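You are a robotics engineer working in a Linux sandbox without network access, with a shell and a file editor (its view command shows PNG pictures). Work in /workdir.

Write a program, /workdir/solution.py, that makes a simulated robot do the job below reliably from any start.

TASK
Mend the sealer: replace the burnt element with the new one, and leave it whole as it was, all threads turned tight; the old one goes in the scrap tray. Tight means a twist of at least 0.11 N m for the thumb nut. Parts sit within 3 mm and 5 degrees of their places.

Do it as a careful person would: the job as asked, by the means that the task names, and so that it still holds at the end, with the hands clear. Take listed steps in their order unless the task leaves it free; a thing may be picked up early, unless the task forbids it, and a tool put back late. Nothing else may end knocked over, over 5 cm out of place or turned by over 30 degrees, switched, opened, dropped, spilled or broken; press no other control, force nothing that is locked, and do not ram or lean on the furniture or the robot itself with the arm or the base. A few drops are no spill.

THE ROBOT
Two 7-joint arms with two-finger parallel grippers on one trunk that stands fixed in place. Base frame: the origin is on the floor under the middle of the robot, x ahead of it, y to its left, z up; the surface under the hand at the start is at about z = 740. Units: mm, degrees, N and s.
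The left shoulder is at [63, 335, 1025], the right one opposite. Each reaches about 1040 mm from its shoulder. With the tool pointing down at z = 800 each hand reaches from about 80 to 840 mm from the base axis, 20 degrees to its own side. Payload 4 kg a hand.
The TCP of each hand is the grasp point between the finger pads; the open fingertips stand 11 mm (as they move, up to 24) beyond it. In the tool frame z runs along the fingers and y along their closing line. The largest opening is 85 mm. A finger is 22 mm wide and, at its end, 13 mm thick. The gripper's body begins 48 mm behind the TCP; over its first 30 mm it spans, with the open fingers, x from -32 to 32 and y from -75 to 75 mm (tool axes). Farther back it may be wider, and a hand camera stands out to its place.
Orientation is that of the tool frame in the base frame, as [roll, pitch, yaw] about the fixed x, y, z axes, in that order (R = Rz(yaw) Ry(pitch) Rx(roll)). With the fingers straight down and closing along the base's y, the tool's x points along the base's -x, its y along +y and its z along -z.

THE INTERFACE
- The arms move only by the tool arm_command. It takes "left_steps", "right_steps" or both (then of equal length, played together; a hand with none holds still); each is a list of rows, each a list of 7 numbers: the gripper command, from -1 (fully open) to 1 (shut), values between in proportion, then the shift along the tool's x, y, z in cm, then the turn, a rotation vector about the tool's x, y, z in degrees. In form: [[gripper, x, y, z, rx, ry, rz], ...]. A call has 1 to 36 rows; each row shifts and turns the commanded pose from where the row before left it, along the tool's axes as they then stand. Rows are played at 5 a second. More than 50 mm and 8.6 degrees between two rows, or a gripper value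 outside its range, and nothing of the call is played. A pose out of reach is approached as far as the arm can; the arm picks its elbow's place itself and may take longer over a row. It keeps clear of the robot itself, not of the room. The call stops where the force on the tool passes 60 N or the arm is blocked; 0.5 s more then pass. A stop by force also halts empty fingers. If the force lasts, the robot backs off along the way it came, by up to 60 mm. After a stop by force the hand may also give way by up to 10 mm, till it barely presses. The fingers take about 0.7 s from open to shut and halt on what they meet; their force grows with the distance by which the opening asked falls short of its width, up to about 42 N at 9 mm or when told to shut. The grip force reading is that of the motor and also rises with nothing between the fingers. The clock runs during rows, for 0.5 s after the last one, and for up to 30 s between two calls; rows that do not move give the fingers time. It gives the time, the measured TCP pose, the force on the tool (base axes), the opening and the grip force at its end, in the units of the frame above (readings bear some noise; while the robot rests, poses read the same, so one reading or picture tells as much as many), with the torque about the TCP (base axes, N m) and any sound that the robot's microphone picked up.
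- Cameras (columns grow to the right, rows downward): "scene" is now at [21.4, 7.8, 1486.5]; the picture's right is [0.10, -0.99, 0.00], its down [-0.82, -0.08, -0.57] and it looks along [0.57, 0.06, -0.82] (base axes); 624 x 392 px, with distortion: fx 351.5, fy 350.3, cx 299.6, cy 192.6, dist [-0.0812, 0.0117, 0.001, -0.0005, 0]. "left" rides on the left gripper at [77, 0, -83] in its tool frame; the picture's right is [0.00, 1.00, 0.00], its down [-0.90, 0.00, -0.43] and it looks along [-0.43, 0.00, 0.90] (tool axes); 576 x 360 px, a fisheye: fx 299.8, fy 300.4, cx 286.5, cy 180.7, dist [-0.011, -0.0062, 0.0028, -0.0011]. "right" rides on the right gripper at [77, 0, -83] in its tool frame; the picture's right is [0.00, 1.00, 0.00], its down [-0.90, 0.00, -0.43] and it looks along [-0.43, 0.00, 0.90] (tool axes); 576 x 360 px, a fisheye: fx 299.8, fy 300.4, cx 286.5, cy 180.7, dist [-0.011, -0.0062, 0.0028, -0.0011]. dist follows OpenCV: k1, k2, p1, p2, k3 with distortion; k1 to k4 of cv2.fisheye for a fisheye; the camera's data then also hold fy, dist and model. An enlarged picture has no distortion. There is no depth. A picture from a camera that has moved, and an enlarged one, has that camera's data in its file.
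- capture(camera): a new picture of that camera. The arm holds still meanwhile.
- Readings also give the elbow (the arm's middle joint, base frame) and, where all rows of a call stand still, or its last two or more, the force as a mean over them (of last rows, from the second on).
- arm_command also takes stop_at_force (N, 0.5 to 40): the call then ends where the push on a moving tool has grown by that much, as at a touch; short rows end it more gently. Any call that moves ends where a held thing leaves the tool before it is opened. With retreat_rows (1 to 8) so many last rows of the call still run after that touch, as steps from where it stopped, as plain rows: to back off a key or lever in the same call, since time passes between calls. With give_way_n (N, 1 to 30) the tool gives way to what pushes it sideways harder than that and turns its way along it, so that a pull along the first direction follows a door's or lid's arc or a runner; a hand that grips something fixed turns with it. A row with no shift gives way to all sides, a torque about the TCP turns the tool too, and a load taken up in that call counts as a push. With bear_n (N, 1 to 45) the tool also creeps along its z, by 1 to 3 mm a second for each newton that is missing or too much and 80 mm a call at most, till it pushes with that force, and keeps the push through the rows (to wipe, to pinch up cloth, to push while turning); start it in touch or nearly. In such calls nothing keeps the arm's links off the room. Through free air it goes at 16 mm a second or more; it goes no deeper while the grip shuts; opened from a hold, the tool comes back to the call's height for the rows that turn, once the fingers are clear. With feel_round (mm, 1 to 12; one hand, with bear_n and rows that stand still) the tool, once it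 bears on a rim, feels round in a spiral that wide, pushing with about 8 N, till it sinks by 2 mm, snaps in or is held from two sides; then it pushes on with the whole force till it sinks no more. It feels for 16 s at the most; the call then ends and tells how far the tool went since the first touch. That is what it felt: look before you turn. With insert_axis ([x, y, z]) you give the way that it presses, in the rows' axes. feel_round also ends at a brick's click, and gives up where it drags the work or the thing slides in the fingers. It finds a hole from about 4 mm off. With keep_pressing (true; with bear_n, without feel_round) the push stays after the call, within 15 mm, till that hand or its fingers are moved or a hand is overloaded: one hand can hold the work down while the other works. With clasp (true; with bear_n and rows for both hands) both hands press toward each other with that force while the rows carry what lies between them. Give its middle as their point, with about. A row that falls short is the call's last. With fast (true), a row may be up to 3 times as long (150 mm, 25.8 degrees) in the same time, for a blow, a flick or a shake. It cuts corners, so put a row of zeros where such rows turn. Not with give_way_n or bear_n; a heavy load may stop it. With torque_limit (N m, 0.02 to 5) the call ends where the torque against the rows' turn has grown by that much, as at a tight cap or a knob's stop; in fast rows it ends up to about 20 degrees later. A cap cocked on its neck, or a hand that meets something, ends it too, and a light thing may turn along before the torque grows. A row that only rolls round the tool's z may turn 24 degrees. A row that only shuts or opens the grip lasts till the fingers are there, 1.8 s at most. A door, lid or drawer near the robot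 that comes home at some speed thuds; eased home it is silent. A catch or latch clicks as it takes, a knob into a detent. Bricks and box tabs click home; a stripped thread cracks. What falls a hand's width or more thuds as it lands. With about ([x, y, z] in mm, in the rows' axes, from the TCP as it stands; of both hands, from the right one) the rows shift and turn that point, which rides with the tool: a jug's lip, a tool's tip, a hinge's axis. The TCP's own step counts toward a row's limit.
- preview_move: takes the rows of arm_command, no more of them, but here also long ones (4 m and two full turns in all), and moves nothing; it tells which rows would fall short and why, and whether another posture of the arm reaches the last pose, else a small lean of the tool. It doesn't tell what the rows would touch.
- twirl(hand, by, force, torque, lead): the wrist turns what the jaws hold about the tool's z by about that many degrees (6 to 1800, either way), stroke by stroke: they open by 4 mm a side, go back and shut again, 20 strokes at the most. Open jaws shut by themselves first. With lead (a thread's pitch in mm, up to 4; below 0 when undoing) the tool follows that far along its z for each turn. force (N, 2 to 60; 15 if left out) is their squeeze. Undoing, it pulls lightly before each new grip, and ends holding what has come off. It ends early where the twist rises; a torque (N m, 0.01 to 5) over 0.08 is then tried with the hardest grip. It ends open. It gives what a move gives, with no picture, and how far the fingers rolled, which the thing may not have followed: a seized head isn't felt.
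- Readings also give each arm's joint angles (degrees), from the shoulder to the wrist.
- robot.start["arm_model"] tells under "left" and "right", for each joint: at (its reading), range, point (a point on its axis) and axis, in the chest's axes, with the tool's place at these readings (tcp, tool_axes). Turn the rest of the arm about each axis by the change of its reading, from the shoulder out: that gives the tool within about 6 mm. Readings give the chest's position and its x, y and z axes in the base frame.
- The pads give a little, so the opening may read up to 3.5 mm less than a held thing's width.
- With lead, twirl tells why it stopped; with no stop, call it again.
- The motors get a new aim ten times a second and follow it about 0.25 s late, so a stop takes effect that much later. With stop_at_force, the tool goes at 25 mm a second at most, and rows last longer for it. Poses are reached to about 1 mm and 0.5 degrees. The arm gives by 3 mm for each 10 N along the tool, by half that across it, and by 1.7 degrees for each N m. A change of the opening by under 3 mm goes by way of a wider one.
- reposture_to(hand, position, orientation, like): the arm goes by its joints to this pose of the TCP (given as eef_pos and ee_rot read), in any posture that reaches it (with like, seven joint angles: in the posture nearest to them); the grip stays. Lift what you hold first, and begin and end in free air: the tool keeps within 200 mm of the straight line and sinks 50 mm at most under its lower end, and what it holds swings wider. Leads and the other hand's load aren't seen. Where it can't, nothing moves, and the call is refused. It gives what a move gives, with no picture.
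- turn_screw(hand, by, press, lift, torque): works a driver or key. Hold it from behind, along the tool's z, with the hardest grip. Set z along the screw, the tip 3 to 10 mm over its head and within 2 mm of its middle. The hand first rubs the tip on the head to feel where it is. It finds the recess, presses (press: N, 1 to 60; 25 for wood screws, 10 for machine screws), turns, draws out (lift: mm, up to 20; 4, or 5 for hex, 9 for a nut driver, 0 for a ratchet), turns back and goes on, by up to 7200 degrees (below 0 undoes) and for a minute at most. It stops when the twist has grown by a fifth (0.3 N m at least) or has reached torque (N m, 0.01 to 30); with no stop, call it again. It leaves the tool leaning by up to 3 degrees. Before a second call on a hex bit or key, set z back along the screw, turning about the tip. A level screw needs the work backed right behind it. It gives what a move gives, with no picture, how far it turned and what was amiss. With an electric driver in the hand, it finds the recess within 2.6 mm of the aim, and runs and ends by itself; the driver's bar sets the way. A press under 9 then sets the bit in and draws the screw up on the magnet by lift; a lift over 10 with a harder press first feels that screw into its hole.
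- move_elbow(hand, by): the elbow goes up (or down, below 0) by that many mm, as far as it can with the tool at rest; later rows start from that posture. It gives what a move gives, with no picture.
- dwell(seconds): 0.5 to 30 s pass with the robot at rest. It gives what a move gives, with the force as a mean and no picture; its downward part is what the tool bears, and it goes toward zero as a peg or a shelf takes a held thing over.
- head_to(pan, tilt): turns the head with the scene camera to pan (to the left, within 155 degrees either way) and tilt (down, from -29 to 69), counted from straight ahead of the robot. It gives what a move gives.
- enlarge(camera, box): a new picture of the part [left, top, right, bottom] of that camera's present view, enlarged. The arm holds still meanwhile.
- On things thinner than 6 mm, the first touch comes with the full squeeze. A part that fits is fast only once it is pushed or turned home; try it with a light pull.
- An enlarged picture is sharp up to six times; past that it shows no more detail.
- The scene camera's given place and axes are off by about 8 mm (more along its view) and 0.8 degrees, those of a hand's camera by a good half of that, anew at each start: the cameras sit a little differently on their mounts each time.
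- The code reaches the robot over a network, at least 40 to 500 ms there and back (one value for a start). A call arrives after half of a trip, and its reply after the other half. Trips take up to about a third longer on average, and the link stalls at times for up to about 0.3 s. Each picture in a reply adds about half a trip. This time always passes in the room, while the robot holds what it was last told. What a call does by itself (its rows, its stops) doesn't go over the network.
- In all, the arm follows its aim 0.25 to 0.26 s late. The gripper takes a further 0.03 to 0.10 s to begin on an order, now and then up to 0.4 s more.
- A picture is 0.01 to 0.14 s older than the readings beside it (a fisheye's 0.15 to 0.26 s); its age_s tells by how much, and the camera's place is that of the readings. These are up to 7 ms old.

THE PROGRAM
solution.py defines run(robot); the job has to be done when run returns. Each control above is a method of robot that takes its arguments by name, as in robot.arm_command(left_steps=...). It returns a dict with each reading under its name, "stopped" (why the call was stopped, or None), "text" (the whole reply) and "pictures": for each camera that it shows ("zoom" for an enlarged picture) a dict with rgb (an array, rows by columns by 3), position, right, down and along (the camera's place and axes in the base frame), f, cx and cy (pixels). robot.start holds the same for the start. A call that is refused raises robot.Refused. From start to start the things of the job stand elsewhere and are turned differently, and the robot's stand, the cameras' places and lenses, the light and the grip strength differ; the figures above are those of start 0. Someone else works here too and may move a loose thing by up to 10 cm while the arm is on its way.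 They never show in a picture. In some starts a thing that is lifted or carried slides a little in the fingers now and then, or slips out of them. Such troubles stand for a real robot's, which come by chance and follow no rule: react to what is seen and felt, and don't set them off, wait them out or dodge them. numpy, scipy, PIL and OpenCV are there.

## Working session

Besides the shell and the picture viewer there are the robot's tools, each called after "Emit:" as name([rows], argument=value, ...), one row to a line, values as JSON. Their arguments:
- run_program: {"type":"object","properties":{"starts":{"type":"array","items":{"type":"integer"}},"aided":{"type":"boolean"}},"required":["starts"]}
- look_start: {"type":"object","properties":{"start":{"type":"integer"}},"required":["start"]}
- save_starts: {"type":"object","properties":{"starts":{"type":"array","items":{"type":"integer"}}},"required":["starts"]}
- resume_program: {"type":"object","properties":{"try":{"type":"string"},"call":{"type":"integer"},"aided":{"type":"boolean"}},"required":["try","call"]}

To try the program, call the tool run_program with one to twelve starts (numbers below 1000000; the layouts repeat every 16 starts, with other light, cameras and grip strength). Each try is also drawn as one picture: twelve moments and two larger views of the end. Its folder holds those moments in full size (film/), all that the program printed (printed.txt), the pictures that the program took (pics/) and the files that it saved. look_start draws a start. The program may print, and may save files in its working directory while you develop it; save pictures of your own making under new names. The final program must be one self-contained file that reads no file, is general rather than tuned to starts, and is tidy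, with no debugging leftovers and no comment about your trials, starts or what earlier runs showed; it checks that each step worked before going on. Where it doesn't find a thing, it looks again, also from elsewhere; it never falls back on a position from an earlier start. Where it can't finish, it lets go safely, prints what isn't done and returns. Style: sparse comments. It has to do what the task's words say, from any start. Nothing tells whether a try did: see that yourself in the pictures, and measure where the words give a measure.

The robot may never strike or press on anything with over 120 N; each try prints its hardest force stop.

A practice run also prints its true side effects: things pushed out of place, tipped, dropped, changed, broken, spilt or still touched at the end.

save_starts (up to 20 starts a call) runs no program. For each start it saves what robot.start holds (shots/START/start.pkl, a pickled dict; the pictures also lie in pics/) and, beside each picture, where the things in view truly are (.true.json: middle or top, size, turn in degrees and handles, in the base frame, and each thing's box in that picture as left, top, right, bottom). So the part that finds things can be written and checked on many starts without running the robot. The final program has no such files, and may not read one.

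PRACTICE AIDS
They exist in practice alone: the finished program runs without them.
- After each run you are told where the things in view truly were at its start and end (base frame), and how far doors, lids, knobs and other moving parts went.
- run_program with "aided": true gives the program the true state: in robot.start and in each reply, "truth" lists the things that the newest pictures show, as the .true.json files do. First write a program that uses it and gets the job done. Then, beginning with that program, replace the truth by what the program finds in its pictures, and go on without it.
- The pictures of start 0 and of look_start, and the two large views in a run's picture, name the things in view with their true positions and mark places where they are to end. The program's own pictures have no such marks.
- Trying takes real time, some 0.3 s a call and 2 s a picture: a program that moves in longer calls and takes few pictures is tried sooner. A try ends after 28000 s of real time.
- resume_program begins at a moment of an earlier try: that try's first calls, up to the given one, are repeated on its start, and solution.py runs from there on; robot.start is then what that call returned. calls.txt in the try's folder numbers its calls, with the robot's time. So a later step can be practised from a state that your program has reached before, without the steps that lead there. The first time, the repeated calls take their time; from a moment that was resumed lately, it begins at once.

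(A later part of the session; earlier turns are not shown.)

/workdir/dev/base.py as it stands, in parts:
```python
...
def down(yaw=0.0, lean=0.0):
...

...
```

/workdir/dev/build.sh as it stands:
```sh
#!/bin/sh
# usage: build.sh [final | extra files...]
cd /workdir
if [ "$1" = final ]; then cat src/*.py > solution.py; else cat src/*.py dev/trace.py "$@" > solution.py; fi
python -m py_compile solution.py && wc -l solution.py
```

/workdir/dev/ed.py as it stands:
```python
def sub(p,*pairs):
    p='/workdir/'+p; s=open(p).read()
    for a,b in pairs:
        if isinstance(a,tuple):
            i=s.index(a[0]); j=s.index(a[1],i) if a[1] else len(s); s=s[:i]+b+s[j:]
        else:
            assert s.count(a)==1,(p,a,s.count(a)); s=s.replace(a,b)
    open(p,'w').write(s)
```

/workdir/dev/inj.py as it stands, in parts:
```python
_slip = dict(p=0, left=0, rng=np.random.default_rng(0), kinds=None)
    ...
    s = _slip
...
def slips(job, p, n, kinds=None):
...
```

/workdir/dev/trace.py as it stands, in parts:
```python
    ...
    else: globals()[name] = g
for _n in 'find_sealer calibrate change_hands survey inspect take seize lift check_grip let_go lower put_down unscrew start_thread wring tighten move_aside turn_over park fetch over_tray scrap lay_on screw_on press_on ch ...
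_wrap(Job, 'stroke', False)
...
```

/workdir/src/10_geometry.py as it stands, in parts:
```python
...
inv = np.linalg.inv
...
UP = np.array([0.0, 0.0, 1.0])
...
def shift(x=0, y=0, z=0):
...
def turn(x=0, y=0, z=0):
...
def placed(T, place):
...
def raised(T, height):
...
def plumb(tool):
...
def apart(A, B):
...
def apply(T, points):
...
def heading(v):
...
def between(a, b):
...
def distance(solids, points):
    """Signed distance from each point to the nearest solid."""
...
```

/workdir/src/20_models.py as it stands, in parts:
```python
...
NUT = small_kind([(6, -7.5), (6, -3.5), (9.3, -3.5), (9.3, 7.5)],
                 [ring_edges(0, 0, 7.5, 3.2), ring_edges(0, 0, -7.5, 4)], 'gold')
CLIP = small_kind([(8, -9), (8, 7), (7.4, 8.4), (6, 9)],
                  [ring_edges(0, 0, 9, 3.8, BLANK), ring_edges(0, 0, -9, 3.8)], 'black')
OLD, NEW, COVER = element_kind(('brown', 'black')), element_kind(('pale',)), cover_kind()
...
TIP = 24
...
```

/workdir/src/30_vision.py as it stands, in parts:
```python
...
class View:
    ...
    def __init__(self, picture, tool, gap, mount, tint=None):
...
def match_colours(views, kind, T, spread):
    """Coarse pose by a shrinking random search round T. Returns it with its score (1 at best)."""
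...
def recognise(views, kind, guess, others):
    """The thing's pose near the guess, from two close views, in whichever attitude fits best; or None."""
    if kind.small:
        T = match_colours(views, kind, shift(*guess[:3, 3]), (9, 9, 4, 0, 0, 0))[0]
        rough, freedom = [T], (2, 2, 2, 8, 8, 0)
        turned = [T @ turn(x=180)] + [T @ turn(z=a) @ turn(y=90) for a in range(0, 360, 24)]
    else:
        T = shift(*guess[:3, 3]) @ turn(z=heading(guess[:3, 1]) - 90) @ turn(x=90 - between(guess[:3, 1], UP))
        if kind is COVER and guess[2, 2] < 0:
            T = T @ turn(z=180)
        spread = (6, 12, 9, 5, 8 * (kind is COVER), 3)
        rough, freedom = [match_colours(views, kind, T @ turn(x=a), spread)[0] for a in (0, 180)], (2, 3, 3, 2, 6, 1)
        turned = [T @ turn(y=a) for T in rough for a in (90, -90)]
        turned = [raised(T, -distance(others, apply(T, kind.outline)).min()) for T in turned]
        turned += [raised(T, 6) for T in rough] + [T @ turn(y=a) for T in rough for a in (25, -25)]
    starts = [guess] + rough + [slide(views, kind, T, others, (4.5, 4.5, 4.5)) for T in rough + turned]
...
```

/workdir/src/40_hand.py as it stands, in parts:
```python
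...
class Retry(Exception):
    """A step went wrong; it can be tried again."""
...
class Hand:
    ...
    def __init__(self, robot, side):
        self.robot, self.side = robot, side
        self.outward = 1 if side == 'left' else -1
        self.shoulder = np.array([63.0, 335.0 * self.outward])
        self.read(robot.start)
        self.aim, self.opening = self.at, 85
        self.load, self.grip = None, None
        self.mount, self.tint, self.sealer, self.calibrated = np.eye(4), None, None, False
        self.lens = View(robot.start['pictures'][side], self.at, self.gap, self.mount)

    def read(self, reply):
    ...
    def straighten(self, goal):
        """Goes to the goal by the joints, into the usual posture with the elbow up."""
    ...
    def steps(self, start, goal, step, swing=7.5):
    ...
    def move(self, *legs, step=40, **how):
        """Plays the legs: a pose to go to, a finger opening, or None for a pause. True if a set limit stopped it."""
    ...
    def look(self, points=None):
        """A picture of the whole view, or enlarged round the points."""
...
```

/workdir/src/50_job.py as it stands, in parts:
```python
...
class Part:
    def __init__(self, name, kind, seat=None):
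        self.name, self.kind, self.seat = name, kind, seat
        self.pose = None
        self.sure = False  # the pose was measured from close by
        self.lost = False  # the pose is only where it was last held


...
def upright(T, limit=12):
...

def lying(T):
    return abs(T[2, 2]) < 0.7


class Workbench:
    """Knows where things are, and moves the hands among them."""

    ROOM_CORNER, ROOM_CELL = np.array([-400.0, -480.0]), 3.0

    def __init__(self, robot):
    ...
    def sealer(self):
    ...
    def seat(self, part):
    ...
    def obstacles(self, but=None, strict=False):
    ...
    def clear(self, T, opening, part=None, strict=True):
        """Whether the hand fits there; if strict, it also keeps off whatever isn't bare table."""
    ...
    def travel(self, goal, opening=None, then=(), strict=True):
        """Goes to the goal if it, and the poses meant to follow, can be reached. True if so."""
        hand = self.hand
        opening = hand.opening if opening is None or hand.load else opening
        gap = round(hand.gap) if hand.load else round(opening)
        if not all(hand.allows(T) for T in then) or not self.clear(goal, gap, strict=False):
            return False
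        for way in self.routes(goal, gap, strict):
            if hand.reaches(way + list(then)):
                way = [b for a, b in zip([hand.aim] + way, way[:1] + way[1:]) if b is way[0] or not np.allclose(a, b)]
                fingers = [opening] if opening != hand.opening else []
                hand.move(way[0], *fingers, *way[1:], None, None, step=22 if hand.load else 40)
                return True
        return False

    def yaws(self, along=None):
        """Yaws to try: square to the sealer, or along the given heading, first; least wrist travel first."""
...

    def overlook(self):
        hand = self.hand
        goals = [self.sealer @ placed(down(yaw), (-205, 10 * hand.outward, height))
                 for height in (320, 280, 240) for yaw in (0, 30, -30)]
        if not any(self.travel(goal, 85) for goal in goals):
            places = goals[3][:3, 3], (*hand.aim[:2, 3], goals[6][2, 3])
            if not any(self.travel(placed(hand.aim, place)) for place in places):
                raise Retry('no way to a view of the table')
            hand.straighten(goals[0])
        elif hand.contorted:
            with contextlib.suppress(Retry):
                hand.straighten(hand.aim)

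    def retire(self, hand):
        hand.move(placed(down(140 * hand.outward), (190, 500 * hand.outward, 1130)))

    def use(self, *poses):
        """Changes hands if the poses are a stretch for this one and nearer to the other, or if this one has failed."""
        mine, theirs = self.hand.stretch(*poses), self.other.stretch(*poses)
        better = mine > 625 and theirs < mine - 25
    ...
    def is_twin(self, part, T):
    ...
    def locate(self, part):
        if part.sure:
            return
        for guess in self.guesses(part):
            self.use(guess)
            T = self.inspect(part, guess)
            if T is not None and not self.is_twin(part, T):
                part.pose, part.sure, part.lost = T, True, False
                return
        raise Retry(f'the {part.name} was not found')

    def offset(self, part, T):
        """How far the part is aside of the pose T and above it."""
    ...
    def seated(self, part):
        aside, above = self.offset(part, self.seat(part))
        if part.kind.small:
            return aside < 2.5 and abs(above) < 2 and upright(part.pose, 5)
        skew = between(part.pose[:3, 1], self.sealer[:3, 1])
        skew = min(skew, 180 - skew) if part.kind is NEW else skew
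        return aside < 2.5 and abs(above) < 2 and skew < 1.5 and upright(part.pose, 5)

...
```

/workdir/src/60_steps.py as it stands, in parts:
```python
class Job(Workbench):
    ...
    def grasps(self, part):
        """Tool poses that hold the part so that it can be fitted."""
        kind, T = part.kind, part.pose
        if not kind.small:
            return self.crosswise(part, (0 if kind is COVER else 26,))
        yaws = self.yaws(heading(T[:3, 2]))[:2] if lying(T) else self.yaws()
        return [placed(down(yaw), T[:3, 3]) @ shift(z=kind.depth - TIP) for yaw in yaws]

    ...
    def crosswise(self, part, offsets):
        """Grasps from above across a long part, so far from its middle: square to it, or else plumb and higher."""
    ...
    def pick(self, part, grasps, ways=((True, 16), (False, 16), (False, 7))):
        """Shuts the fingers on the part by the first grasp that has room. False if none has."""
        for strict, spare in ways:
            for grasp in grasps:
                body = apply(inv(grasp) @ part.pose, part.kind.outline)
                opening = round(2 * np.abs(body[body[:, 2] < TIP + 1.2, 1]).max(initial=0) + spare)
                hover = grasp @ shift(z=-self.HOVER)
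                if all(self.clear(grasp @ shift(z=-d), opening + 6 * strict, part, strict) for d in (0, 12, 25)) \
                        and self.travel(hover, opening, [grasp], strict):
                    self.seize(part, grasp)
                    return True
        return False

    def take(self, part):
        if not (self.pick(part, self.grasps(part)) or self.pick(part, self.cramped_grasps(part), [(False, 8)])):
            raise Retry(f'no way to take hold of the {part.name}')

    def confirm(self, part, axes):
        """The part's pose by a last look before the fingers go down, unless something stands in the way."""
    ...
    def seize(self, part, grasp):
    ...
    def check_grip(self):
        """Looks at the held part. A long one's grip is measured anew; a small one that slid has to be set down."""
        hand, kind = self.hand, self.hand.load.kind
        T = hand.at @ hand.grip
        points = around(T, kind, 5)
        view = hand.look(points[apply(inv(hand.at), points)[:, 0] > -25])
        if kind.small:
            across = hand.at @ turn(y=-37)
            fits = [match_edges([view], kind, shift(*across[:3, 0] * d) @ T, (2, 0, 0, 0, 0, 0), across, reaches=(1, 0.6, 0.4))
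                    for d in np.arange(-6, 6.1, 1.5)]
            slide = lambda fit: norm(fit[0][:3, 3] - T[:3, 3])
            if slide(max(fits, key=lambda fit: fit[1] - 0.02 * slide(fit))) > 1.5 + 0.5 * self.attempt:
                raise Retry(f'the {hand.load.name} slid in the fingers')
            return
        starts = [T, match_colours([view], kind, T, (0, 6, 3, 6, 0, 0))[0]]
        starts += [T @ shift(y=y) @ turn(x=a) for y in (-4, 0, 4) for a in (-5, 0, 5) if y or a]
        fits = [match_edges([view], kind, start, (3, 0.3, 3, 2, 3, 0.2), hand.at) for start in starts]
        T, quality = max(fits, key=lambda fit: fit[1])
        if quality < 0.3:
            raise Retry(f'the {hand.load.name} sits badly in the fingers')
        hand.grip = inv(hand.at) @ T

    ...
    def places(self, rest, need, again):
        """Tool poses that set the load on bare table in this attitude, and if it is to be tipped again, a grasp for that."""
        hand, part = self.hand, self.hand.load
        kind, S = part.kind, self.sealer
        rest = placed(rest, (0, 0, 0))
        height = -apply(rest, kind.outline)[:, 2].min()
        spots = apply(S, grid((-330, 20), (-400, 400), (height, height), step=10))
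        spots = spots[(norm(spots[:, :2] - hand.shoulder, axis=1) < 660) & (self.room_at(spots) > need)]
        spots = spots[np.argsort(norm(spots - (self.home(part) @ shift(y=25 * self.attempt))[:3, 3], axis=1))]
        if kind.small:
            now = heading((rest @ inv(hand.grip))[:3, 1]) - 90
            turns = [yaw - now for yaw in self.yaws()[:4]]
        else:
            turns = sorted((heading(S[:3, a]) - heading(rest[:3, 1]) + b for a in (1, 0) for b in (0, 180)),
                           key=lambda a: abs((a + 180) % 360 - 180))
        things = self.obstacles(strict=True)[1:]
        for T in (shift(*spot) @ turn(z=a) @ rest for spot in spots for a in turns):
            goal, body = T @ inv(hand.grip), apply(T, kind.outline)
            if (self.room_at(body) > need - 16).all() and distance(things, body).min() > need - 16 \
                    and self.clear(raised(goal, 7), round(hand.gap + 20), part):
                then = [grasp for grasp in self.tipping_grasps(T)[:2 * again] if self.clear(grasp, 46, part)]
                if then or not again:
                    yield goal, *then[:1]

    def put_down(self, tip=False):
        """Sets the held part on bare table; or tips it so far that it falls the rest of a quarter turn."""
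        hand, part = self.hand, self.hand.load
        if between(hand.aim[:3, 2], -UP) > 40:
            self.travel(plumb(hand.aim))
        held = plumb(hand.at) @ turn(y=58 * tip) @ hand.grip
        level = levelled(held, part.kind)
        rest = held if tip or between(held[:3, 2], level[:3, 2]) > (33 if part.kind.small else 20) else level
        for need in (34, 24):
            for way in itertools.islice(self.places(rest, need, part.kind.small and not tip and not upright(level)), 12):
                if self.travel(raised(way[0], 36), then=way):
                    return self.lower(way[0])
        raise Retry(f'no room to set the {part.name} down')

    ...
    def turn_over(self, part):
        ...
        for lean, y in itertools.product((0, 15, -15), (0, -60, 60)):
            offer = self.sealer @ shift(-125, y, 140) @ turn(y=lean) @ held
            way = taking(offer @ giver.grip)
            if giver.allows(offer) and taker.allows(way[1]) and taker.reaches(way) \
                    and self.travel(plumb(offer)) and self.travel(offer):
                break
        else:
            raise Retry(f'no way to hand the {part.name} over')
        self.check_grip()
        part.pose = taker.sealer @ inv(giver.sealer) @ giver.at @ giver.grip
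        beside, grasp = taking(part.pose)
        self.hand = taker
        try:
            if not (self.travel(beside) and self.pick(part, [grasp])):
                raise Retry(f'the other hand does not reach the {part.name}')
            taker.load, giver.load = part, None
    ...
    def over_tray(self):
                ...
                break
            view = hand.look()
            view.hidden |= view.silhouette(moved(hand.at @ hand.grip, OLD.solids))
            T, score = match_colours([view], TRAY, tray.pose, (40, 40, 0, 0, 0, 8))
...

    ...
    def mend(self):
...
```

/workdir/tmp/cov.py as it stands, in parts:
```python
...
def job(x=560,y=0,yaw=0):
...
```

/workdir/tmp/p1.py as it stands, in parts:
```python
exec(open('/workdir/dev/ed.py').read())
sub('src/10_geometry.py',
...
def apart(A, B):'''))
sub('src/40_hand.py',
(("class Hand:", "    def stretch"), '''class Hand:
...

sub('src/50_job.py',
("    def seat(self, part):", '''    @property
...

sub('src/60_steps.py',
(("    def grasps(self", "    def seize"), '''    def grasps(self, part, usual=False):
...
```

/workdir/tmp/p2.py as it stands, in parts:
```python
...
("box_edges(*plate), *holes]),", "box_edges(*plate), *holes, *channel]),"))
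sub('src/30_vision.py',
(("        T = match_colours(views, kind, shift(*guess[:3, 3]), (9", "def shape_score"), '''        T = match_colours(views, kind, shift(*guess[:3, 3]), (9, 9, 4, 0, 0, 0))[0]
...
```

```bash
cd /workdir && cp -r src tmp/src_019 && cat > tmp/ed4.py <<'E'
exec(open('/workdir/dev/ed.py').read())
sub('src/30_vision.py',
("""        turned = [T @ turn(x=180)] + [T @ turn(z=a) @ turn(y=90) for a in range(0, 360, 24)]
""","""        turned = [T @ turn(x=180)] + [T @ turn(z=a) @ turn(y=90) for a in range(0, 360, 24)]
        turned += [T @ turn(z=a) @ turn(y=51) for a in range(0, 360, 36) if kind is NUT]  # propped on its boss
"""))
sub('src/40_hand.py',
("        self.load, self.grip = None, None\n", "        self.load, self.grip, self.trail = None, None, []\n"))
sub('src/50_job.py',
("""                hand.move(way[0], *fingers, *way[1:], None, None, step=22 if hand.load else 40)
""","""                hand.trail += [hand.aim, *way]
                hand.move(way[0], *fingers, *way[1:], None, None, step=22 if hand.load else 40)
"""),
(("    def overlook(self):", "    def retire("), '''    def overlook(self):
        """Goes to where the whole work place is in view, if need be by first backing out the way it came."""
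        hand = self.hand
        goals = [self.sealer @ placed(down(yaw), (-205, 10 * hand.outward, height))
                 for height in (320, 280, 240) for yaw in (0, 30, -30)]
        while not any(self.travel(goal, 85) for goal in goals):
            places = goals[3][:3, 3], (*hand.aim[:2, 3], goals[6][2, 3])
            if any(self.travel(placed(hand.aim, place)) for place in places):
                hand.straighten(goals[0])
                break
            if not hand.trail:
                raise Retry('no way to a view of the table')
            hand.move(hand.trail.pop(), step=20)
        hand.trail = []
        if hand.contorted:
            with contextlib.suppress(Retry):
                hand.straighten(hand.aim)

'''),
("""                if score > 0.4 and apart(T, near) < 450 and not self.is_twin(part, T) \\
""","""                x, y, _ = (inv(self.sealer) @ T)[:3, 3]
                if score > 0.4 and -300 < x < 100 and abs(y) < 480 and not self.is_twin(part, T) \\
"""),
("""                part.pose, part.sure, part.lost = T, True, False
                return
""","""                part.pose, part.sure, part.lost = T, True, False
                if self.seated(part):
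                    part.pose = self.seat(part)
                return
"""),
("abs(above) < 2 and skew < 1.5", "abs(above) < 3.5 and skew < 1.5"),
("""def lying(T):
    return abs(T[2, 2]) < 0.7
""","""def lying(T):
    return abs(T[2, 2]) < 0.7


def breadth(part, grasp):
    \"\"\"How far the fingers have to open round the part.\"\"\"
    body = apply(inv(grasp) @ part.pose, part.kind.outline)
    return round(2 * np.abs(body[body[:, 2] < TIP + 1.2, 1]).max(initial=0))
"""),
("""    def __init__(self, name, kind, seat=None):
        self.name, self.kind, self.seat = name, kind, seat
        self.pose = None
""","""    def __init__(self, name, kind, seat=None, at=None):
        self.name, self.kind, self.seat, self.pose = name, kind, seat, at
"""))
sub('src/60_steps.py',
("self.crosswise(part, (0 if kind is COVER else 26,))", "self.crosswise(part, [0])"),
(("                body = apply(inv(grasp) @ part.pose, part.kind.outline)\n", "                    self.seize(part, grasp)"),
'''                shut, hover = breadth(part, grasp), grasp @ shift(z=-self.HOVER)
                if all(self.clear(grasp @ shift(z=-d), shut + spare + 6 * strict, part, strict) for d in (0, 12, 25)) \\
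                        and self.clear(grasp, shut, part, False) and self.travel(hover, shut + spare, [grasp], strict):
'''),
("""            raise Retry(f'no way to take hold of the {part.name}')

    def confirm(""", '''            if not part.kind.small:
                self.shove(part)
            raise Retry(f'no way to take hold of the {part.name}')

    def shove(self, part):
        """Pushes a long part along by one end, with shut fingers, until its other end can be grasped."""
        hand, T, outline = self.hand, part.pose, part.kind.outline
        half = outline[:, 1].max()
        for far, sign in itertools.product((30, 50, 75, 100, 140), (1, -1)):
            rear = shift(*apply(T, (0, -sign * half, 0))) @ turn(z=heading(sign * T[:3, 1]))
            ahead = Part(part.name, part.kind, at=shift(*rear[:3, 0] * far) @ T)
            if distance(self.obstacles(part), apply(ahead.pose, outline)).min() < -3 or not any(
                    self.clear(grasp, breadth(ahead, grasp) + 14, part, False)
                    for grasp in self.crosswise(ahead, (half - 18, 18 - half))):
                continue
            for aside, yaw in itertools.product((0, 7, -7, 13, -13), (90, 270)):
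                start, end = (rear @ shift(x - 13, aside, TIP + 1) @ down(yaw) for x in (-6, far))
                way = [start] + hand.steps(start, end, 12)
                if all(self.clear(tool, 0, part, False) for tool in way) \\
                        and self.travel(raised(start, self.HOVER), 0, [start, end], False):
                    hand.move(raised(start, -6), step=4, stop_at_force=4)
                    hand.move(raised(hand.aim, 1), None)
                    hand.move(raised(end, hand.aim[2, 3] - end[2, 3]), step=5, stop_at_force=8)
                    hand.move(shift(*rear[:3, 0] * -4) @ hand.aim, step=4)
                    part.pose = ahead.pose
                    return

    def confirm('''),
("""        starts = [T, match_colours([view], kind, T, (0, 6, 3, 6, 0, 0))[0]]
        starts += [T @ shift(y=y) @ turn(x=a) for y in (-4, 0, 4) for a in (-5, 0, 5) if y or a]
""","""        along = 4 * (kind is COVER)  # an element's ends are out of sight
        starts = [match_colours([view], kind, T, (0, 1.5 * along, 3, 6, 0, 0))[0]]
        starts += [T @ shift(y=y) @ turn(x=a) for y in {-along, 0, along} for a in (-5, 0, 5)]
"""),
("""            turns = [yaw - now for yaw in self.yaws()[:4]]
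""","""            turns = [yaw - now for yaw in self.yaws()[:4 if upright(rest) and not again else 12]]
"""),
("""        for T in (shift(*spot) @ turn(z=a) @ rest for spot in spots for a in turns):
            goal, body = T @ inv(hand.grip), apply(T, kind.outline)
""","""        tries = dict.fromkeys(turns, 3)
        for spot, a in ((spot, a) for spot in spots for a in turns if tries[a]):
            T = shift(*spot) @ turn(z=a) @ rest
            goal, body = T @ inv(hand.grip), apply(T, kind.outline)
"""),
("""                if then or not again:
""","""                if then or not again:
                    tries[a] -= 1
"""),
("""        held = plumb(hand.at) @ turn(y=58 * tip) @ hand.grip
""","""        held = plumb(hand.at) @ hand.grip
        if tip:
            held = plumb(hand.at) @ turn(y=min(58, between(held[:3, 2], UP))) @ hand.grip
"""),
("in itertools.islice(self.places(rest, need, part.kind.small and not tip and not upright(level)), 12):",
 "in self.places(rest, need, part.kind.small and not tip and not upright(level)):"),
("""            view = hand.look()
            view.hidden |=""", """            self.check_grip()
            view = hand.look()
            view.hidden |="""),
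)
E
python tmp/ed4.py && sed -n '/def places/,/# ---- threads/p' src/60_steps.py
```

```text
    def places(self, rest, need, again):
        """Tool poses that set the load on bare table in this attitude, and if it is to be tipped again, a grasp for that."""
        hand, part = self.hand, self.hand.load
        kind, S = part.kind, self.sealer
        rest = placed(rest, (0, 0, 0))
        height = -apply(rest, kind.outline)[:, 2].min()
        spots = apply(S, grid((-330, 20), (-400, 400), (height, height), step=10))
        spots = spots[(norm(spots[:, :2] - hand.shoulder, axis=1) < 660) & (self.room_at(spots) > need)]
        spots = spots[np.argsort(norm(spots - (self.home(part) @ shift(y=25 * self.attempt))[:3, 3], axis=1))]
        if kind.small:
            now = heading((rest @ inv(hand.grip))[:3, 1]) - 90
            turns = [yaw - now for yaw in self.yaws()[:4 if upright(rest) and not again else 12]]
        else:
            turns = sorted((heading(S[:3, a]) - heading(rest[:3, 1]) + b for a in (1, 0) for b in (0, 180)),
                           key=lambda a: abs((a + 180) % 360 - 180))
        things = self.obstacles(strict=True)[1:]
        tries = dict.fromkeys(turns, 3)
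        for spot, a in ((spot, a) for spot in spots for a in turns if tries[a]):
            T = shift(*spot) @ turn(z=a) @ rest
            goal, body = T @ inv(hand.grip), apply(T, kind.outline)
            if (self.room_at(body) > need - 16).all() and distance(things, body).min() > need - 16 \
                    and self.clear(raised(goal, 7), round(hand.gap + 20), part):
                then = [grasp for grasp in self.tipping_grasps(T)[:2 * again] if self.clear(grasp, 46, part)]
                if then or not again:
                    tries[a] -= 1
                    yield goal, *then[:1]

    def put_down(self, tip=False):
        """Sets the held part on bare table; or tips it so far that it falls the rest of a quarter turn."""
        hand, part = self.hand, self.hand.load
        if between(hand.aim[:3, 2], -UP) > 40:
            self.travel(plumb(hand.aim))
        held = plumb(hand.at) @ hand.grip
        if tip:
            held = plumb(hand.at) @ turn(y=min(58, between(held[:3, 2], UP))) @ hand.grip
        level = levelled(held, part.kind)
        rest = held if tip or between(held[:3, 2], level[:3, 2]) > (33 if part.kind.small else 20) else level
        for need in (34, 24):
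            for way in self.places(rest, need, part.kind.small and not tip and not upright(level)):
                if self.travel(raised(way[0], 36), then=way):
                    return self.lower(way[0])
        raise Retry(f'no room to set the {part.name} down')

    # ---- threads
```

```bash
cd /workdir && python - <<'E'
exec(open('/workdir/dev/ed.py').read())
sub('src/60_steps.py',
("shift(y=25 * self.attempt))[:3, 3], axis=1))]\n", "shift(y=25 * self.attempt))[:3, 3], axis=1))[:600]]\n"))
E
cat > tmp/cov4.py <<'E'
from cov import *
J=job()
for c in J.clips: c.pose=J.sealer@shift(-111,c.seat[1,3],9)
J.cover.pose=J.sealer@shift(-50,-265,7.5)
J.nuts[0].pose=J.sealer@shift(-110,-111,7.5);J.nuts[1].pose=J.sealer@shift(-111,99,7.5)
class Go(Exception): pass
def travel(goal,op=None,then=(),strict=True): raise Go([(inv(J.sealer)@g)[:3,3].round().tolist() for g in then],op)
J.travel=travel
for part,T in ((J.old,shift(-13,-17,60)),(J.old,shift(-13,0,60)),(J.old,shift(13,0,60)),(J.old,shift(-76,0,2)),(J.old,shift(-76,20,2)),(J.old,shift(-96,-33,2)@turn(z=3)),(J.old,shift(-144,-135,2)),(J.old,shift(-199,-145,6)),(J.old,shift(-166,-145,6)),(J.old,shift(-33,0,60)),(J.cover,shift(-140.5,-105,10)@turn(y=172)),(J.cover,shift(-82,20,7.5)@turn(z=0))):
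    keep=part.pose; part.pose=J.sealer@T; t0=time.time()
    if part is J.cover: J.old.pose=J.sealer@shift(-199,-145,6)
    try: J.take(part)
    except (Go,Retry) as e: print(part.name,T[:3,3],e,'%.1fs'%(time.time()-t0))
    part.pose=keep
E
cd tmp && python cov4.py; python t4.py 019_start27 36 | tail -1; python e1.py '019_start27' | tail -6 | cut -c1-130
```

```text
burnt element [-13. -17.  60.] ([[-13.0, -126.0, 84.0]], 22) 0.9s
burnt element [-13.   0.  60.] no way to take hold of the burnt element 1.3s
burnt element [13.  0. 60.] no way to take hold of the burnt element 1.3s
burnt element [-76.   0.   2.] ([[-89.0, 132.0, 27.0], [-89.0, 51.0, 27.0]], 0) 1.2s
burnt element [-76.  20.   2.] ([[-89.0, -112.0, 27.0], [-89.0, -6.0, 27.0]], 0) 1.2s
burnt element [-96. -33.   2.] no way to take hold of the burnt element 1.7s
burnt element [-144. -135.    2.] ([[-137.0, -267.0, 27.0], [-137.0, -211.0, 27.0]], 0) 1.2s
burnt element [-199. -145.    6.] ([[-199.0, -145.0, 29.0]], 30) 0.0s
burnt element [-166. -145.    6.] no way to take hold of the burnt element 3.2s
burnt element [-33.   0.  60.] ([[-33.0, 0.0, 83.0]], 21) 0.0s
cover [-140.5 -105.    10. ] ([[-140.0, -202.0, 35.0], [-140.0, -166.0, 35.0]], 0) 1.3s
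cover [-82.   20.    7.5] ([[-89.0, -77.0, 32.0], [-89.0, 69.0, 32.0]], 0) 0.9s
<-114.6 81.5 9.9 y-81.1 z90.0@-81> -> <-114.5 81.5 10.4 y-81.4 z90.0@-81> 0.21 shape 0.88
01927 27 COVER <-50.8 -260.1 6.8 y0.1 z0.0@-11> q0.69 s0.99 fl0.66 | o0.46 s0.95 z176 1.8s [-11.2   0.2   0.3] 0
01927 31 NUT <-108.1 -99.2 8.8 y-224.7 z0.0@-6> q0.54 s0.96 fl0.52 | o0.32 s0.96 z175 1.9s [ 0.7  0.6 -1.6] 0
01927 36 NUT <-114.6 81.5 9.9 y-77.7 z52.2@-81> q0.66 s0.98 fl0.21 | o0.33 s0.94 z47 1.9s [ 0.6 -0.2 -0.2] 51
01927 38 NUT None q0.19 s0.39 fl0.19 | o0.19 s0.37 z81 1.9s [10.3  4.3  3.9] 0
01927 41 NUT None q0.33 s0.82 fl0.15 | o0.20 s0.81 z48 2.1s [-1.1  2.2 -5.6] 51
01927 44 NUT None q0.23 s0.82 fl0.13 | o0.22 s0.82 z88 2.0s [-166.6   97.2   59.3] 0
```

```bash
cd /workdir && python - <<'E'
exec(open('/workdir/dev/ed.py').read())
sub('src/60_steps.py',
("""            for aside, yaw in itertools.product((0, 7, -7, 13, -13), (90, 270)):
                start, end = (rear @ shift(x - 13, aside, TIP + 1) @ down(yaw) for x in (-6, far))
                way = [start] + hand.steps(start, end, 12)
""","""            for lean, aside, yaw in itertools.product((0, 12, -12), (0, 7, -7, 13, -13), (90, 270, 0, 180)):
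                start, end = (rear @ shift(x - 13, aside, 2) @ down(yaw, lean) @ shift(z=-TIP) for x in (-5, far))
                way = [start] + hand.steps(start, end, 12)
"""),
("raised(start, -6), step=4, stop_at_force=4)\n                    hand.move(raised(hand.aim, 1), None)", "raised(start, -7), step=4, stop_at_force=4)\n                    hand.move(raised(hand.aim, 0.8), None)"))
E
cd tmp && python cov4.py
```

```text
burnt element [-13. -17.  60.] ([[-13.0, -126.0, 84.0]], 22) 0.7s
burnt element [-13.   0.  60.] no way to take hold of the burnt element 1.3s
burnt element [13.  0. 60.] no way to take hold of the burnt element 1.4s
burnt element [-76.   0.   2.] ([[-89.0, 131.0, 28.0], [-89.0, 51.0, 28.0]], 0) 0.8s
burnt element [-76.  20.   2.] ([[-89.0, -111.0, 28.0], [-89.0, -6.0, 28.0]], 0) 0.8s
burnt element [-96. -33.   2.] ([[-87.0, -164.0, 27.0], [-95.0, -19.0, 27.0]], 0) 1.2s
burnt element [-144. -135.    2.] ([[-137.0, -266.0, 28.0], [-137.0, -211.0, 28.0]], 0) 0.8s
burnt element [-199. -145.    6.] ([[-199.0, -145.0, 29.0]], 30) 0.0s
burnt element [-166. -145.    6.] no way to take hold of the burnt element 4.3s
burnt element [-33.   0.  60.] ([[-33.0, 0.0, 83.0]], 21) 0.0s
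cover [-140.5 -105.    10. ] ([[-140.0, -201.0, 36.0], [-140.0, -166.0, 36.0]], 0) 1.2s
cover [-82.   20.    7.5] ([[-89.0, -76.0, 34.0], [-89.0, 69.0, 34.0]], 0) 0.8s
```

```bash
cd /workdir && sed -i 's/for x in (-5, far))/for x in (-3, far))/; s/itertools.product((0, 12, -12), (0, 7, -7, 13, -13)/itertools.product((0, 14, -14), (0, 7, -7, 13, -13)/' src/60_steps.py && cd tmp && python cov4.py | head -6
```

```text
burnt element [-13. -17.  60.] ([[-13.0, -126.0, 84.0]], 22) 0.6s
burnt element [-13.   0.  60.] ([[-20.0, 123.0, 85.0], [-20.0, 90.0, 85.0]], 0) 0.8s
burnt element [13.  0. 60.] ([[20.0, 123.0, 85.0], [20.0, 90.0, 85.0]], 0) 0.8s
burnt element [-76.   0.   2.] ([[-89.0, 129.0, 28.0], [-89.0, 51.0, 28.0]], 0) 0.8s
burnt element [-76.  20.   2.] ([[-89.0, -109.0, 28.0], [-89.0, -6.0, 28.0]], 0) 0.8s
burnt element [-96. -33.   2.] ([[-88.0, -162.0, 27.0], [-96.0, -19.0, 27.0]], 0) 1.2s
```

```bash
cd /workdir && sed -i 's/inspect take seize lift/inspect take shove seize lift/' dev/trace.py && cat > dev/sc2.py <<'E'
def MAIN(job):
    slips(job, 0, 0)
    if _slip['rng'].random() < 0.55: slips(job, 0.011, 4, (OLD, NEW, COVER))
    else: slips(job, 0.008, 4, (NUT, CLIP))
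    job.mend()
E
dev/build.sh dev/inj.py dev/sc2.py
```

```text
1769 solution.py
```

Emit:
run_program(starts=[28,29,30,31,32,33,34,35,36,38,42,43], aided=true)

```text
start 28: the program ran to its end; ended at 1427 s after 649 calls; force stops 0; side effects: none; picture: runs/020_start28/film.png
truly, at the start (base frame, mm): new element middle [435.0, 175.0, 756.0], turned -90.0 degrees; element cover middle [622.0, -10.0, 805.0], turned -90.0 degrees; thumb nut middle [634.0, 94.0, 818.0], turned -90.0 degrees; cover clip middle [609.0, 40.0, 810.0], turned -90.0 degrees; thumb nut middle [634.0, -114.0, 818.0], turned -90.0 degrees; cover clip middle [609.0, -60.0, 810.0], turned -90.0 degrees; burnt element middle [634.0, -10.0, 808.0], turned -90.0 degrees; scrap tray top [435.0, -155.0, 744.0], turned -90.0 degrees
truly, at the end (base frame, mm): new element middle [634.0, -10.0, 808.0], turned -90.0 degrees; element cover middle [623.0, -10.0, 805.0], turned -90.0 degrees; thumb nut middle [634.0, 94.0, 818.0], turned 148.0 degrees; cover clip middle [609.0, 40.0, 810.0], turned -90.0 degrees; thumb nut middle [634.0, -114.0, 818.0], turned 84.0 degrees; cover clip middle [609.0, -60.0, 810.0], turned -90.0 degrees; burnt element middle [437.0, -156.0, 746.0], turned -90.0 degrees; scrap tray top [435.0, -155.0, 744.0], turned -90.0 degrees
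716 seize the thumb nut is not where it was
796 fetch the thumb nut had to be moved first
The sealer is mended.

start 29: the program ran to its end; ended at 1327 s after 695 calls; force stops 0; side effects: none; picture: runs/020_start29/film.png
truly, at the start (base frame, mm): new element middle [435.0, 125.0, 756.0], turned -90.0 degrees; element cover middle [622.0, -60.0, 805.0], turned -90.0 degrees; thumb nut middle [634.0, 44.0, 818.0], turned -90.0 degrees; cover clip middle [609.0, -10.0, 810.0], turned -90.0 degrees; thumb nut middle [634.0, -164.0, 818.0], turned -90.0 degrees; cover clip middle [609.0, -110.0, 810.0], turned -90.0 degrees; burnt element middle [634.0, -60.0, 808.0], turned -90.0 degrees; scrap tray top [435.0, -205.0, 744.0], turned -90.0 degrees; scrap tray middle [435.0, -205.0, 752.0], turned -90.0 degrees
truly, at the end (base frame, mm): new element middle [635.0, -60.0, 808.0], turned -90.0 degrees; element cover middle [622.0, -61.0, 805.0], turned -90.0 degrees; thumb nut middle [634.0, 44.0, 818.0], turned 62.0 degrees; cover clip middle [609.0, -10.0, 810.0], turned -90.0 degrees; thumb nut middle [634.0, -164.0, 818.0], turned 42.0 degrees; cover clip middle [609.0, -110.0, 810.0], turned -90.0 degrees; burnt element middle [433.0, -205.0, 746.0], turned -90.0 degrees; scrap tray top [436.0, -205.0, 744.0], turned -90.0 degrees
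inject element
718 lay_on the new element slipped out
The sealer is mended.

start 30: the program ran to its end; ended at 1268 s after 690 calls; force stops 0; side effects: none; picture: runs/020_start30/film.png
truly, at the start (base frame, mm): new element middle [385.0, 275.0, 756.0], turned -90.0 degrees; element cover middle [572.0, 90.0, 805.0], turned -90.0 degrees; thumb nut middle [584.0, 194.0, 818.0], turned -90.0 degrees; cover clip middle [559.0, 140.0, 810.0], turned -90.0 degrees; thumb nut middle [584.0, -14.0, 818.0], turned -90.0 degrees; cover clip middle [559.0, 40.0, 810.0], turned -90.0 degrees; burnt element middle [584.0, 90.0, 808.0], turned -90.0 degrees; scrap tray top [385.0, -55.0, 744.0], turned -90.0 degrees; scrap tray middle [385.0, -55.0, 752.0], turned -90.0 degrees; chopstick bundle middle [474.0, -308.0, 752.0], turned -89.0 degrees
truly, at the end (base frame, mm): new element middle [584.0, 89.0, 808.0], turned -90.0 degrees; element cover middle [573.0, 89.0, 805.0], turned -90.0 degrees; thumb nut middle [584.0, 194.0, 818.0], turned 157.0 degrees; cover clip middle [559.0, 140.0, 810.0], turned -89.0 degrees; thumb nut middle [584.0, -14.0, 818.0], turned 119.0 degrees; cover clip middle [559.0, 40.0, 810.0], turned -90.0 degrees; burnt element middle [386.0, -57.0, 746.0], turned -90.0 degrees; scrap tray top [385.0, -55.0, 744.0], turned -90.0 degrees; clear pack middle [435.0, -650.0, 818.0], turned -90.0 degrees; hardboard flange middle [425.0, 590.0, 761.0], turned -90.0 degrees
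inject cover
173 lift the cover slipped out
inject element
700 fetch the new element slipped out
inject element
755 lay_on the new element slipped out
The sealer is mended.

start 31: the program ran to its end; ended at 1882 s after 827 calls; force stops 0; side effects: none; picture: runs/020_start31/film.png
truly, at the start (base frame, mm): new element middle [435.0, 225.0, 756.0], turned -90.0 degrees; element cover middle [622.0, 40.0, 805.0], turned -90.0 degrees; thumb nut middle [634.0, 144.0, 818.0], turned -90.0 degrees; cover clip middle [609.0, 90.0, 810.0], turned -90.0 degrees; thumb nut middle [634.0, -64.0, 818.0], turned -90.0 degrees; cover clip middle [609.0, -10.0, 810.0], turned -90.0 degrees; burnt element middle [634.0, 40.0, 808.0], turned -90.0 degrees; scrap tray top [435.0, -105.0, 744.0], turned -90.0 degrees; scrap tray middle [435.0, -105.0, 752.0], turned -90.0 degrees
truly, at the end (base frame, mm): new element middle [634.0, 39.0, 808.0], turned -90.0 degrees; element cover middle [622.0, 41.0, 805.0], turned -90.0 degrees; thumb nut middle [634.0, 144.0, 818.0], turned -61.0 degrees; cover clip middle [609.0, 90.0, 810.0], turned 0.0 degrees; thumb nut middle [634.0, -64.0, 818.0], turned 69.0 degrees; cover clip middle [609.0, -10.0, 810.0], turned -90.0 degrees; burnt element middle [433.0, -104.0, 746.0], turned -90.0 degrees; scrap tray top [435.0, -105.0, 744.0], turned -90.0 degrees
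inject element
742 lay_on the new element slipped out
789 lift the thumb nut slipped out
836 fetch the thumb nut slipped out
inject cover
1497 fetch the cover slipped out
1613 fetch the cover had to be moved first
inject cover
1678 lay_on the cover slipped out
1779 seize the cover clip is not where it was
The sealer is mended.

start 32: the program ran to its end; ended at 1346 s after 720 calls; force stops 0; side effects: none; picture: runs/020_start32/film.png
truly, at the start (base frame, mm): new element middle [385.0, 175.0, 756.0], turned -90.0 degrees; element cover middle [572.0, -10.0, 805.0], turned -90.0 degrees; thumb nut middle [584.0, 94.0, 818.0], turned -90.0 degrees; cover clip middle [559.0, 40.0, 810.0], turned -90.0 degrees; thumb nut middle [584.0, -114.0, 818.0], turned -90.0 degrees; cover clip middle [559.0, -60.0, 810.0], turned -90.0 degrees; burnt element middle [584.0, -10.0, 808.0], turned -90.0 degrees; scrap tray top [385.0, -155.0, 744.0], turned -90.0 degrees; scrap tray middle [385.0, -155.0, 752.0], turned -90.0 degrees
truly, at the end (base frame, mm): new element middle [585.0, -9.0, 808.0], turned -90.0 degrees; element cover middle [573.0, -11.0, 805.0], turned -90.0 degrees; thumb nut middle [584.0, 94.0, 818.0], turned 62.0 degrees; cover clip middle [559.0, 40.0, 810.0], turned -90.0 degrees; thumb nut middle [584.0, -114.0, 818.0], turned 61.0 degrees; cover clip middle [559.0, -60.0, 810.0], turned -90.0 degrees; burnt element middle [386.0, -156.0, 746.0], turned -89.0 degrees; scrap tray top [385.0, -155.0, 744.0], turned -90.0 degrees; hardboard flange middle [425.0, 490.0, 761.0], turned -90.0 degrees
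inject cover
177 lift the cover slipped out
inject cover
242 put_down the cover slipped out
inject element
640 lower the burnt element slipped out
740 seize the thumb nut is not where it was
inject cover
1203 fetch the cover slipped out
The sealer is mended.

start 33: the program ran to its end; ended at 2258 s after 1116 calls; force stops 0; side effects: none; picture: runs/020_start33/film.png
truly, at the start (base frame, mm): new element middle [285.0, 125.0, 756.0], turned -90.0 degrees; element cover middle [472.0, -60.0, 805.0], turned -90.0 degrees; thumb nut middle [484.0, 44.0, 818.0], turned -90.0 degrees; cover clip middle [459.0, -10.0, 810.0], turned -90.0 degrees; thumb nut middle [484.0, -164.0, 818.0], turned -90.0 degrees; cover clip middle [459.0, -110.0, 810.0], turned -90.0 degrees; burnt element middle [484.0, -60.0, 808.0], turned -90.0 degrees; scrap tray top [285.0, -205.0, 744.0], turned -90.0 degrees; brake collar middle [475.0, 405.0, 748.0], turned -90.0 degrees
truly, at the end (base frame, mm): new element middle [485.0, -60.0, 808.0], turned -90.0 degrees; element cover middle [472.0, -61.0, 805.0], turned -90.0 degrees; thumb nut middle [484.0, 44.0, 818.0], turned -56.0 degrees; cover clip middle [374.0, -9.0, 749.0], turned -90.0 degrees; thumb nut middle [484.0, -164.0, 818.0], turned 64.0 degrees; cover clip middle [459.0, -110.0, 811.0], turned 98.0 degrees; burnt element middle [284.0, -208.0, 746.0], turned -90.0 degrees; scrap tray top [285.0, -205.0, 744.0], turned -90.0 degrees; hardboard flange middle [325.0, 440.0, 761.0], turned -90.0 degrees; chopstick bundle middle [374.0, -458.0, 752.0], turned -89.0 degrees; chopstick bundle middle [383.0, -514.0, 752.0], turned -91.0 degrees; chopstick bundle middle [374.0, -574.0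, 752.0], turned -90.0 degrees; chopstick bundle middle [385.0, -628.0, 752.0], turned -91.0 degrees
inject nut
990 lift the thumb nut slipped out
inject clip
1297 fetch the cover clip slipped out
1587 park the cover clip does not stand on the table
1879 park the cover clip does not stand on the table
inject clip
2026 lower the cover clip slipped out
2062 seize the cover clip is not where it was
2114 seize the cover clip is not where it was
2207 fetch the cover clip had to be moved first
inject clip
2246 press_on the cover clip slipped out
Stopped: the cover clip slipped out. Not done: press on a clip; press on a clip; check the sealer.

start 34: the program ran to its end; ended at 1402 s after 758 calls; force stops 0; side effects: none; picture: runs/020_start34/film.png
truly, at the start (base frame, mm): new element middle [285.0, 125.0, 756.0], turned -90.0 degrees; element cover middle [472.0, -60.0, 805.0], turned -90.0 degrees; thumb nut middle [484.0, 44.0, 818.0], turned -90.0 degrees; cover clip middle [459.0, -10.0, 810.0], turned -90.0 degrees; thumb nut middle [484.0, -164.0, 818.0], turned -90.0 degrees; cover clip middle [459.0, -110.0, 810.0], turned -90.0 degrees; burnt element middle [484.0, -60.0, 808.0], turned -90.0 degrees; scrap tray top [285.0, -205.0, 744.0], turned -90.0 degrees
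truly, at the end (base frame, mm): new element middle [484.0, -59.0, 808.0], turned -90.0 degrees; element cover middle [472.0, -61.0, 805.0], turned -90.0 degrees; thumb nut middle [484.0, 44.0, 818.0], turned -55.0 degrees; cover clip middle [459.0, -10.0, 810.0], turned -90.0 degrees; thumb nut middle [484.0, -164.0, 818.0], turned -128.0 degrees; cover clip middle [459.0, -110.0, 810.0], turned 68.0 degrees; burnt element middle [285.0, -206.0, 746.0], turned -89.0 degrees; scrap tray top [284.0, -205.0, 744.0], turned -90.0 degrees; hardboard flange middle [325.0, 440.0, 761.0], turned -90.0 degrees; chopstick bundle middle [374.0, -458.0, 752.0], turned -89.0 degrees; chopstick bundle middle [383.0, -514.0, 752.0], turned -91.0 degrees; chopstick bundle middle [374.0, -574.0, 752.0], turned -90.0 degrees; chopstick bundle middle [385.0, -628.0, 752.0], turned -91.0 degrees
inject element
637 lower the burnt element slipped out
inject element
710 lay_on the new element slipped out
inject cover
1161 fetch the cover slipped out
1238 fetch the cover had to be moved first
1298 seize the cover clip is not where it was
The sealer is mended.

start 35: the program ran to its end; ended at 1612 s after 703 calls; force stops 0; side effects: none; picture: runs/020_start35/film.png
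truly, at the start (base frame, mm): new element middle [435.0, 225.0, 756.0], turned -90.0 degrees; element cover middle [622.0, 40.0, 805.0], turned -90.0 degrees; thumb nut middle [634.0, 144.0, 818.0], turned -90.0 degrees; cover clip middle [609.0, 90.0, 810.0], turned -90.0 degrees; thumb nut middle [634.0, -64.0, 818.0], turned -90.0 degrees; cover clip middle [609.0, -10.0, 810.0], turned -90.0 degrees; burnt element middle [634.0, 40.0, 808.0], turned -90.0 degrees; scrap tray top [435.0, -105.0, 744.0], turned -90.0 degrees; scrap tray middle [435.0, -105.0, 752.0], turned -90.0 degrees
truly, at the end (base frame, mm): new element middle [634.0, 39.0, 808.0], turned -90.0 degrees; element cover middle [623.0, 40.0, 805.0], turned -90.0 degrees; thumb nut middle [634.0, 144.0, 818.0], turned 62.0 degrees; cover clip middle [609.0, 90.0, 810.0], turned -90.0 degrees; thumb nut middle [634.0, -64.0, 818.0], turned 131.0 degrees; cover clip middle [609.0, -10.0, 810.0], turned -90.0 degrees; burnt element middle [432.0, -105.0, 746.0], turned -89.0 degrees; scrap tray top [431.0, -105.0, 744.0], turned -90.0 degrees
inject element
713 lower the burnt element slipped out
inject element
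780 fetch the new element slipped out
inject element
867 lay_on the new element slipped out
The sealer is mended.

start 36: the program ran to its end; ended at 1915 s after 981 calls; force stops 0; side effects: none; picture: runs/020_start36/film.png
truly, at the start (base frame, mm): new element middle [435.0, 75.0, 756.0], turned -90.0 degrees; element cover middle [622.0, -110.0, 805.0], turned -90.0 degrees; thumb nut middle [634.0, -6.0, 818.0], turned -90.0 degrees; cover clip middle [609.0, -60.0, 810.0], turned -90.0 degrees; thumb nut middle [634.0, -214.0, 818.0], turned -90.0 degrees; cover clip middle [609.0, -160.0, 810.0], turned -90.0 degrees; burnt element middle [634.0, -110.0, 808.0], turned -90.0 degrees; scrap tray top [435.0, -255.0, 744.0], turned -90.0 degrees
truly, at the end (base frame, mm): new element middle [635.0, -109.0, 808.0], turned -90.0 degrees; element cover middle [622.0, -110.0, 805.0], turned -90.0 degrees; thumb nut middle [634.0, -6.0, 818.0], turned 18.0 degrees; cover clip middle [609.0, -160.0, 810.0], turned 100.0 degrees; thumb nut middle [634.0, -214.0, 818.0], turned -45.0 degrees; cover clip middle [609.0, -60.0, 810.0], turned -7.0 degrees; burnt element middle [433.0, -259.0, 746.0], turned -90.0 degrees; scrap tray top [435.0, -255.0, 744.0], turned -90.0 degrees
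inject cover
177 put_down the cover slipped out
inject cover
236 turn_over the cover slipped out
inject element
799 fetch the new element slipped out
inject element
846 fetch the new element slipped out
892 put_down no room to set the new element down
894 put_down no room to set the new element down
897 put_down no room to set the new element down
900 put_down no room to set the new element down
983 put_down no room to set the new element down
986 put_down no room to set the new element down
988 put_down no room to set the new element down
990 put_down no room to set the new element down
1057 seize the fingers met something near the thumb nut
1526 fetch the cover had to be moved first
1597 seize the cover clip is not where it was
1676 seize the cover clip is not where it was
1730 take no way to take hold of the cover clip
1750 take no way to take hold of the cover clip
1799 take no way to take hold of the cover clip
1844 fetch the cover clip had to be moved first
The sealer is mended.

start 38: the program ran to its end; ended at 1255 s after 670 calls; force stops 0; side effects: none; picture: runs/020_start38/film.png
truly, at the start (base frame, mm): new element middle [335.0, 225.0, 756.0], turned -90.0 degrees; element cover middle [522.0, 40.0, 805.0], turned -90.0 degrees; thumb nut middle [534.0, 144.0, 818.0], turned -90.0 degrees; cover clip middle [509.0, 90.0, 810.0], turned -90.0 degrees; thumb nut middle [534.0, -64.0, 818.0], turned -90.0 degrees; cover clip middle [509.0, -10.0, 810.0], turned -90.0 degrees; burnt element middle [534.0, 40.0, 808.0], turned -90.0 degrees; scrap tray top [335.0, -105.0, 744.0], turned -90.0 degrees; scrap tray middle [335.0, -105.0, 752.0], turned -90.0 degrees; chopstick bundle middle [424.0, -358.0, 752.0], turned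 -89.0 degrees
truly, at the end (base frame, mm): new element middle [534.0, 39.0, 808.0], turned -90.0 degrees; element cover middle [523.0, 39.0, 805.0], turned -90.0 degrees; thumb nut middle [534.0, 144.0, 818.0], turned -95.0 degrees; cover clip middle [509.0, 90.0, 810.0], turned -90.0 degrees; thumb nut middle [534.0, -64.0, 818.0], turned 119.0 degrees; cover clip middle [509.0, -10.0, 810.0], turned -90.0 degrees; burnt element middle [334.0, -105.0, 746.0], turned -91.0 degrees; scrap tray top [335.0, -105.0, 744.0], turned -90.0 degrees; hardboard flange middle [375.0, 540.0, 761.0], turned -90.0 degrees; clear pack middle [385.0, -700.0, 818.0], turned -90.0 degrees; chopstick bundle middle [424.0, -474.0, 752.0], turned -90.0 degrees
inject cover
191 lift the cover slipped out
inject element
657 lower the burnt element slipped out
inject element
721 lay_on the new element slipped out
The sealer is mended.

start 42: the program ran to its end; ended at 1551 s after 788 calls; force stops 0; side effects: none; picture: runs/020_start42/film.png
truly, at the start (base frame, mm): new element middle [335.0, 175.0, 756.0], turned -90.0 degrees; element cover middle [522.0, -10.0, 805.0], turned -90.0 degrees; thumb nut middle [534.0, 94.0, 818.0], turned -90.0 degrees; cover clip middle [509.0, 40.0, 810.0], turned -90.0 degrees; thumb nut middle [534.0, -114.0, 818.0], turned -90.0 degrees; cover clip middle [509.0, -60.0, 810.0], turned -90.0 degrees; burnt element middle [534.0, -10.0, 808.0], turned -90.0 degrees; scrap tray top [335.0, -155.0, 744.0], turned -90.0 degrees; scrap tray middle [335.0, -155.0, 752.0], turned -90.0 degrees
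truly, at the end (base frame, mm): new element middle [534.0, -10.0, 808.0], turned -90.0 degrees; element cover middle [523.0, -11.0, 805.0], turned -90.0 degrees; thumb nut middle [534.0, 94.0, 818.0], turned -101.0 degrees; cover clip middle [509.0, 40.0, 810.0], turned -90.0 degrees; thumb nut middle [534.0, -114.0, 818.0], turned 84.0 degrees; cover clip middle [509.0, -60.0, 810.0], turned -90.0 degrees; burnt element middle [332.0, -155.0, 746.0], turned -91.0 degrees; scrap tray top [335.0, -155.0, 744.0], turned -90.0 degrees; hardboard flange middle [375.0, 490.0, 761.0], turned -90.0 degrees; chopstick bundle middle [424.0, -524.0, 752.0], turned -90.0 degrees
inject cover
203 put_down the cover slipped out
inject element
736 lay_on the new element slipped out
801 seize the thumb nut is not where it was
inject cover
1277 lift the cover slipped out
1329 fetch the cover slipped out
inject cover
1373 lift the cover slipped out
The sealer is mended.

start 43: the program ran to its end; ended at 1830 s after 866 calls; force stops 0; side effects: none; picture: runs/020_start43/film.png
truly, at the start (base frame, mm): new element middle [385.0, 125.0, 756.0], turned -90.0 degrees; element cover middle [572.0, -60.0, 805.0], turned -90.0 degrees; thumb nut middle [584.0, 44.0, 818.0], turned -90.0 degrees; cover clip middle [559.0, -10.0, 810.0], turned -90.0 degrees; thumb nut middle [584.0, -164.0, 818.0], turned -90.0 degrees; cover clip middle [559.0, -110.0, 810.0], turned -90.0 degrees; burnt element middle [584.0, -60.0, 808.0], turned -90.0 degrees; scrap tray top [385.0, -205.0, 744.0], turned -90.0 degrees; scrap tray middle [385.0, -205.0, 752.0], turned -90.0 degrees
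truly, at the end (base frame, mm): new element middle [584.0, -60.0, 808.0], turned -90.0 degrees; element cover middle [573.0, -60.0, 805.0], turned -90.0 degrees; thumb nut middle [584.0, 44.0, 818.0], turned 164.0 degrees; cover clip middle [559.0, -10.0, 810.0], turned -90.0 degrees; thumb nut middle [584.0, -164.0, 818.0], turned 135.0 degrees; cover clip middle [559.0, -110.0, 810.0], turned 77.0 degrees; burnt element middle [384.0, -207.0, 746.0], turned -90.0 degrees; scrap tray top [384.0, -205.0, 744.0], turned -90.0 degrees; hardboard flange middle [425.0, 440.0, 761.0], turned -90.0 degrees
inject cover
1256 fetch the cover slipped out
1316 take no way to take hold of the cover
1359 take no way to take hold of the cover
1492 turn_over the cover slipped out
inject cover
1654 lay_on the cover slipped out
1688 seize the cover clip is not where it was
The sealer is mended.
```

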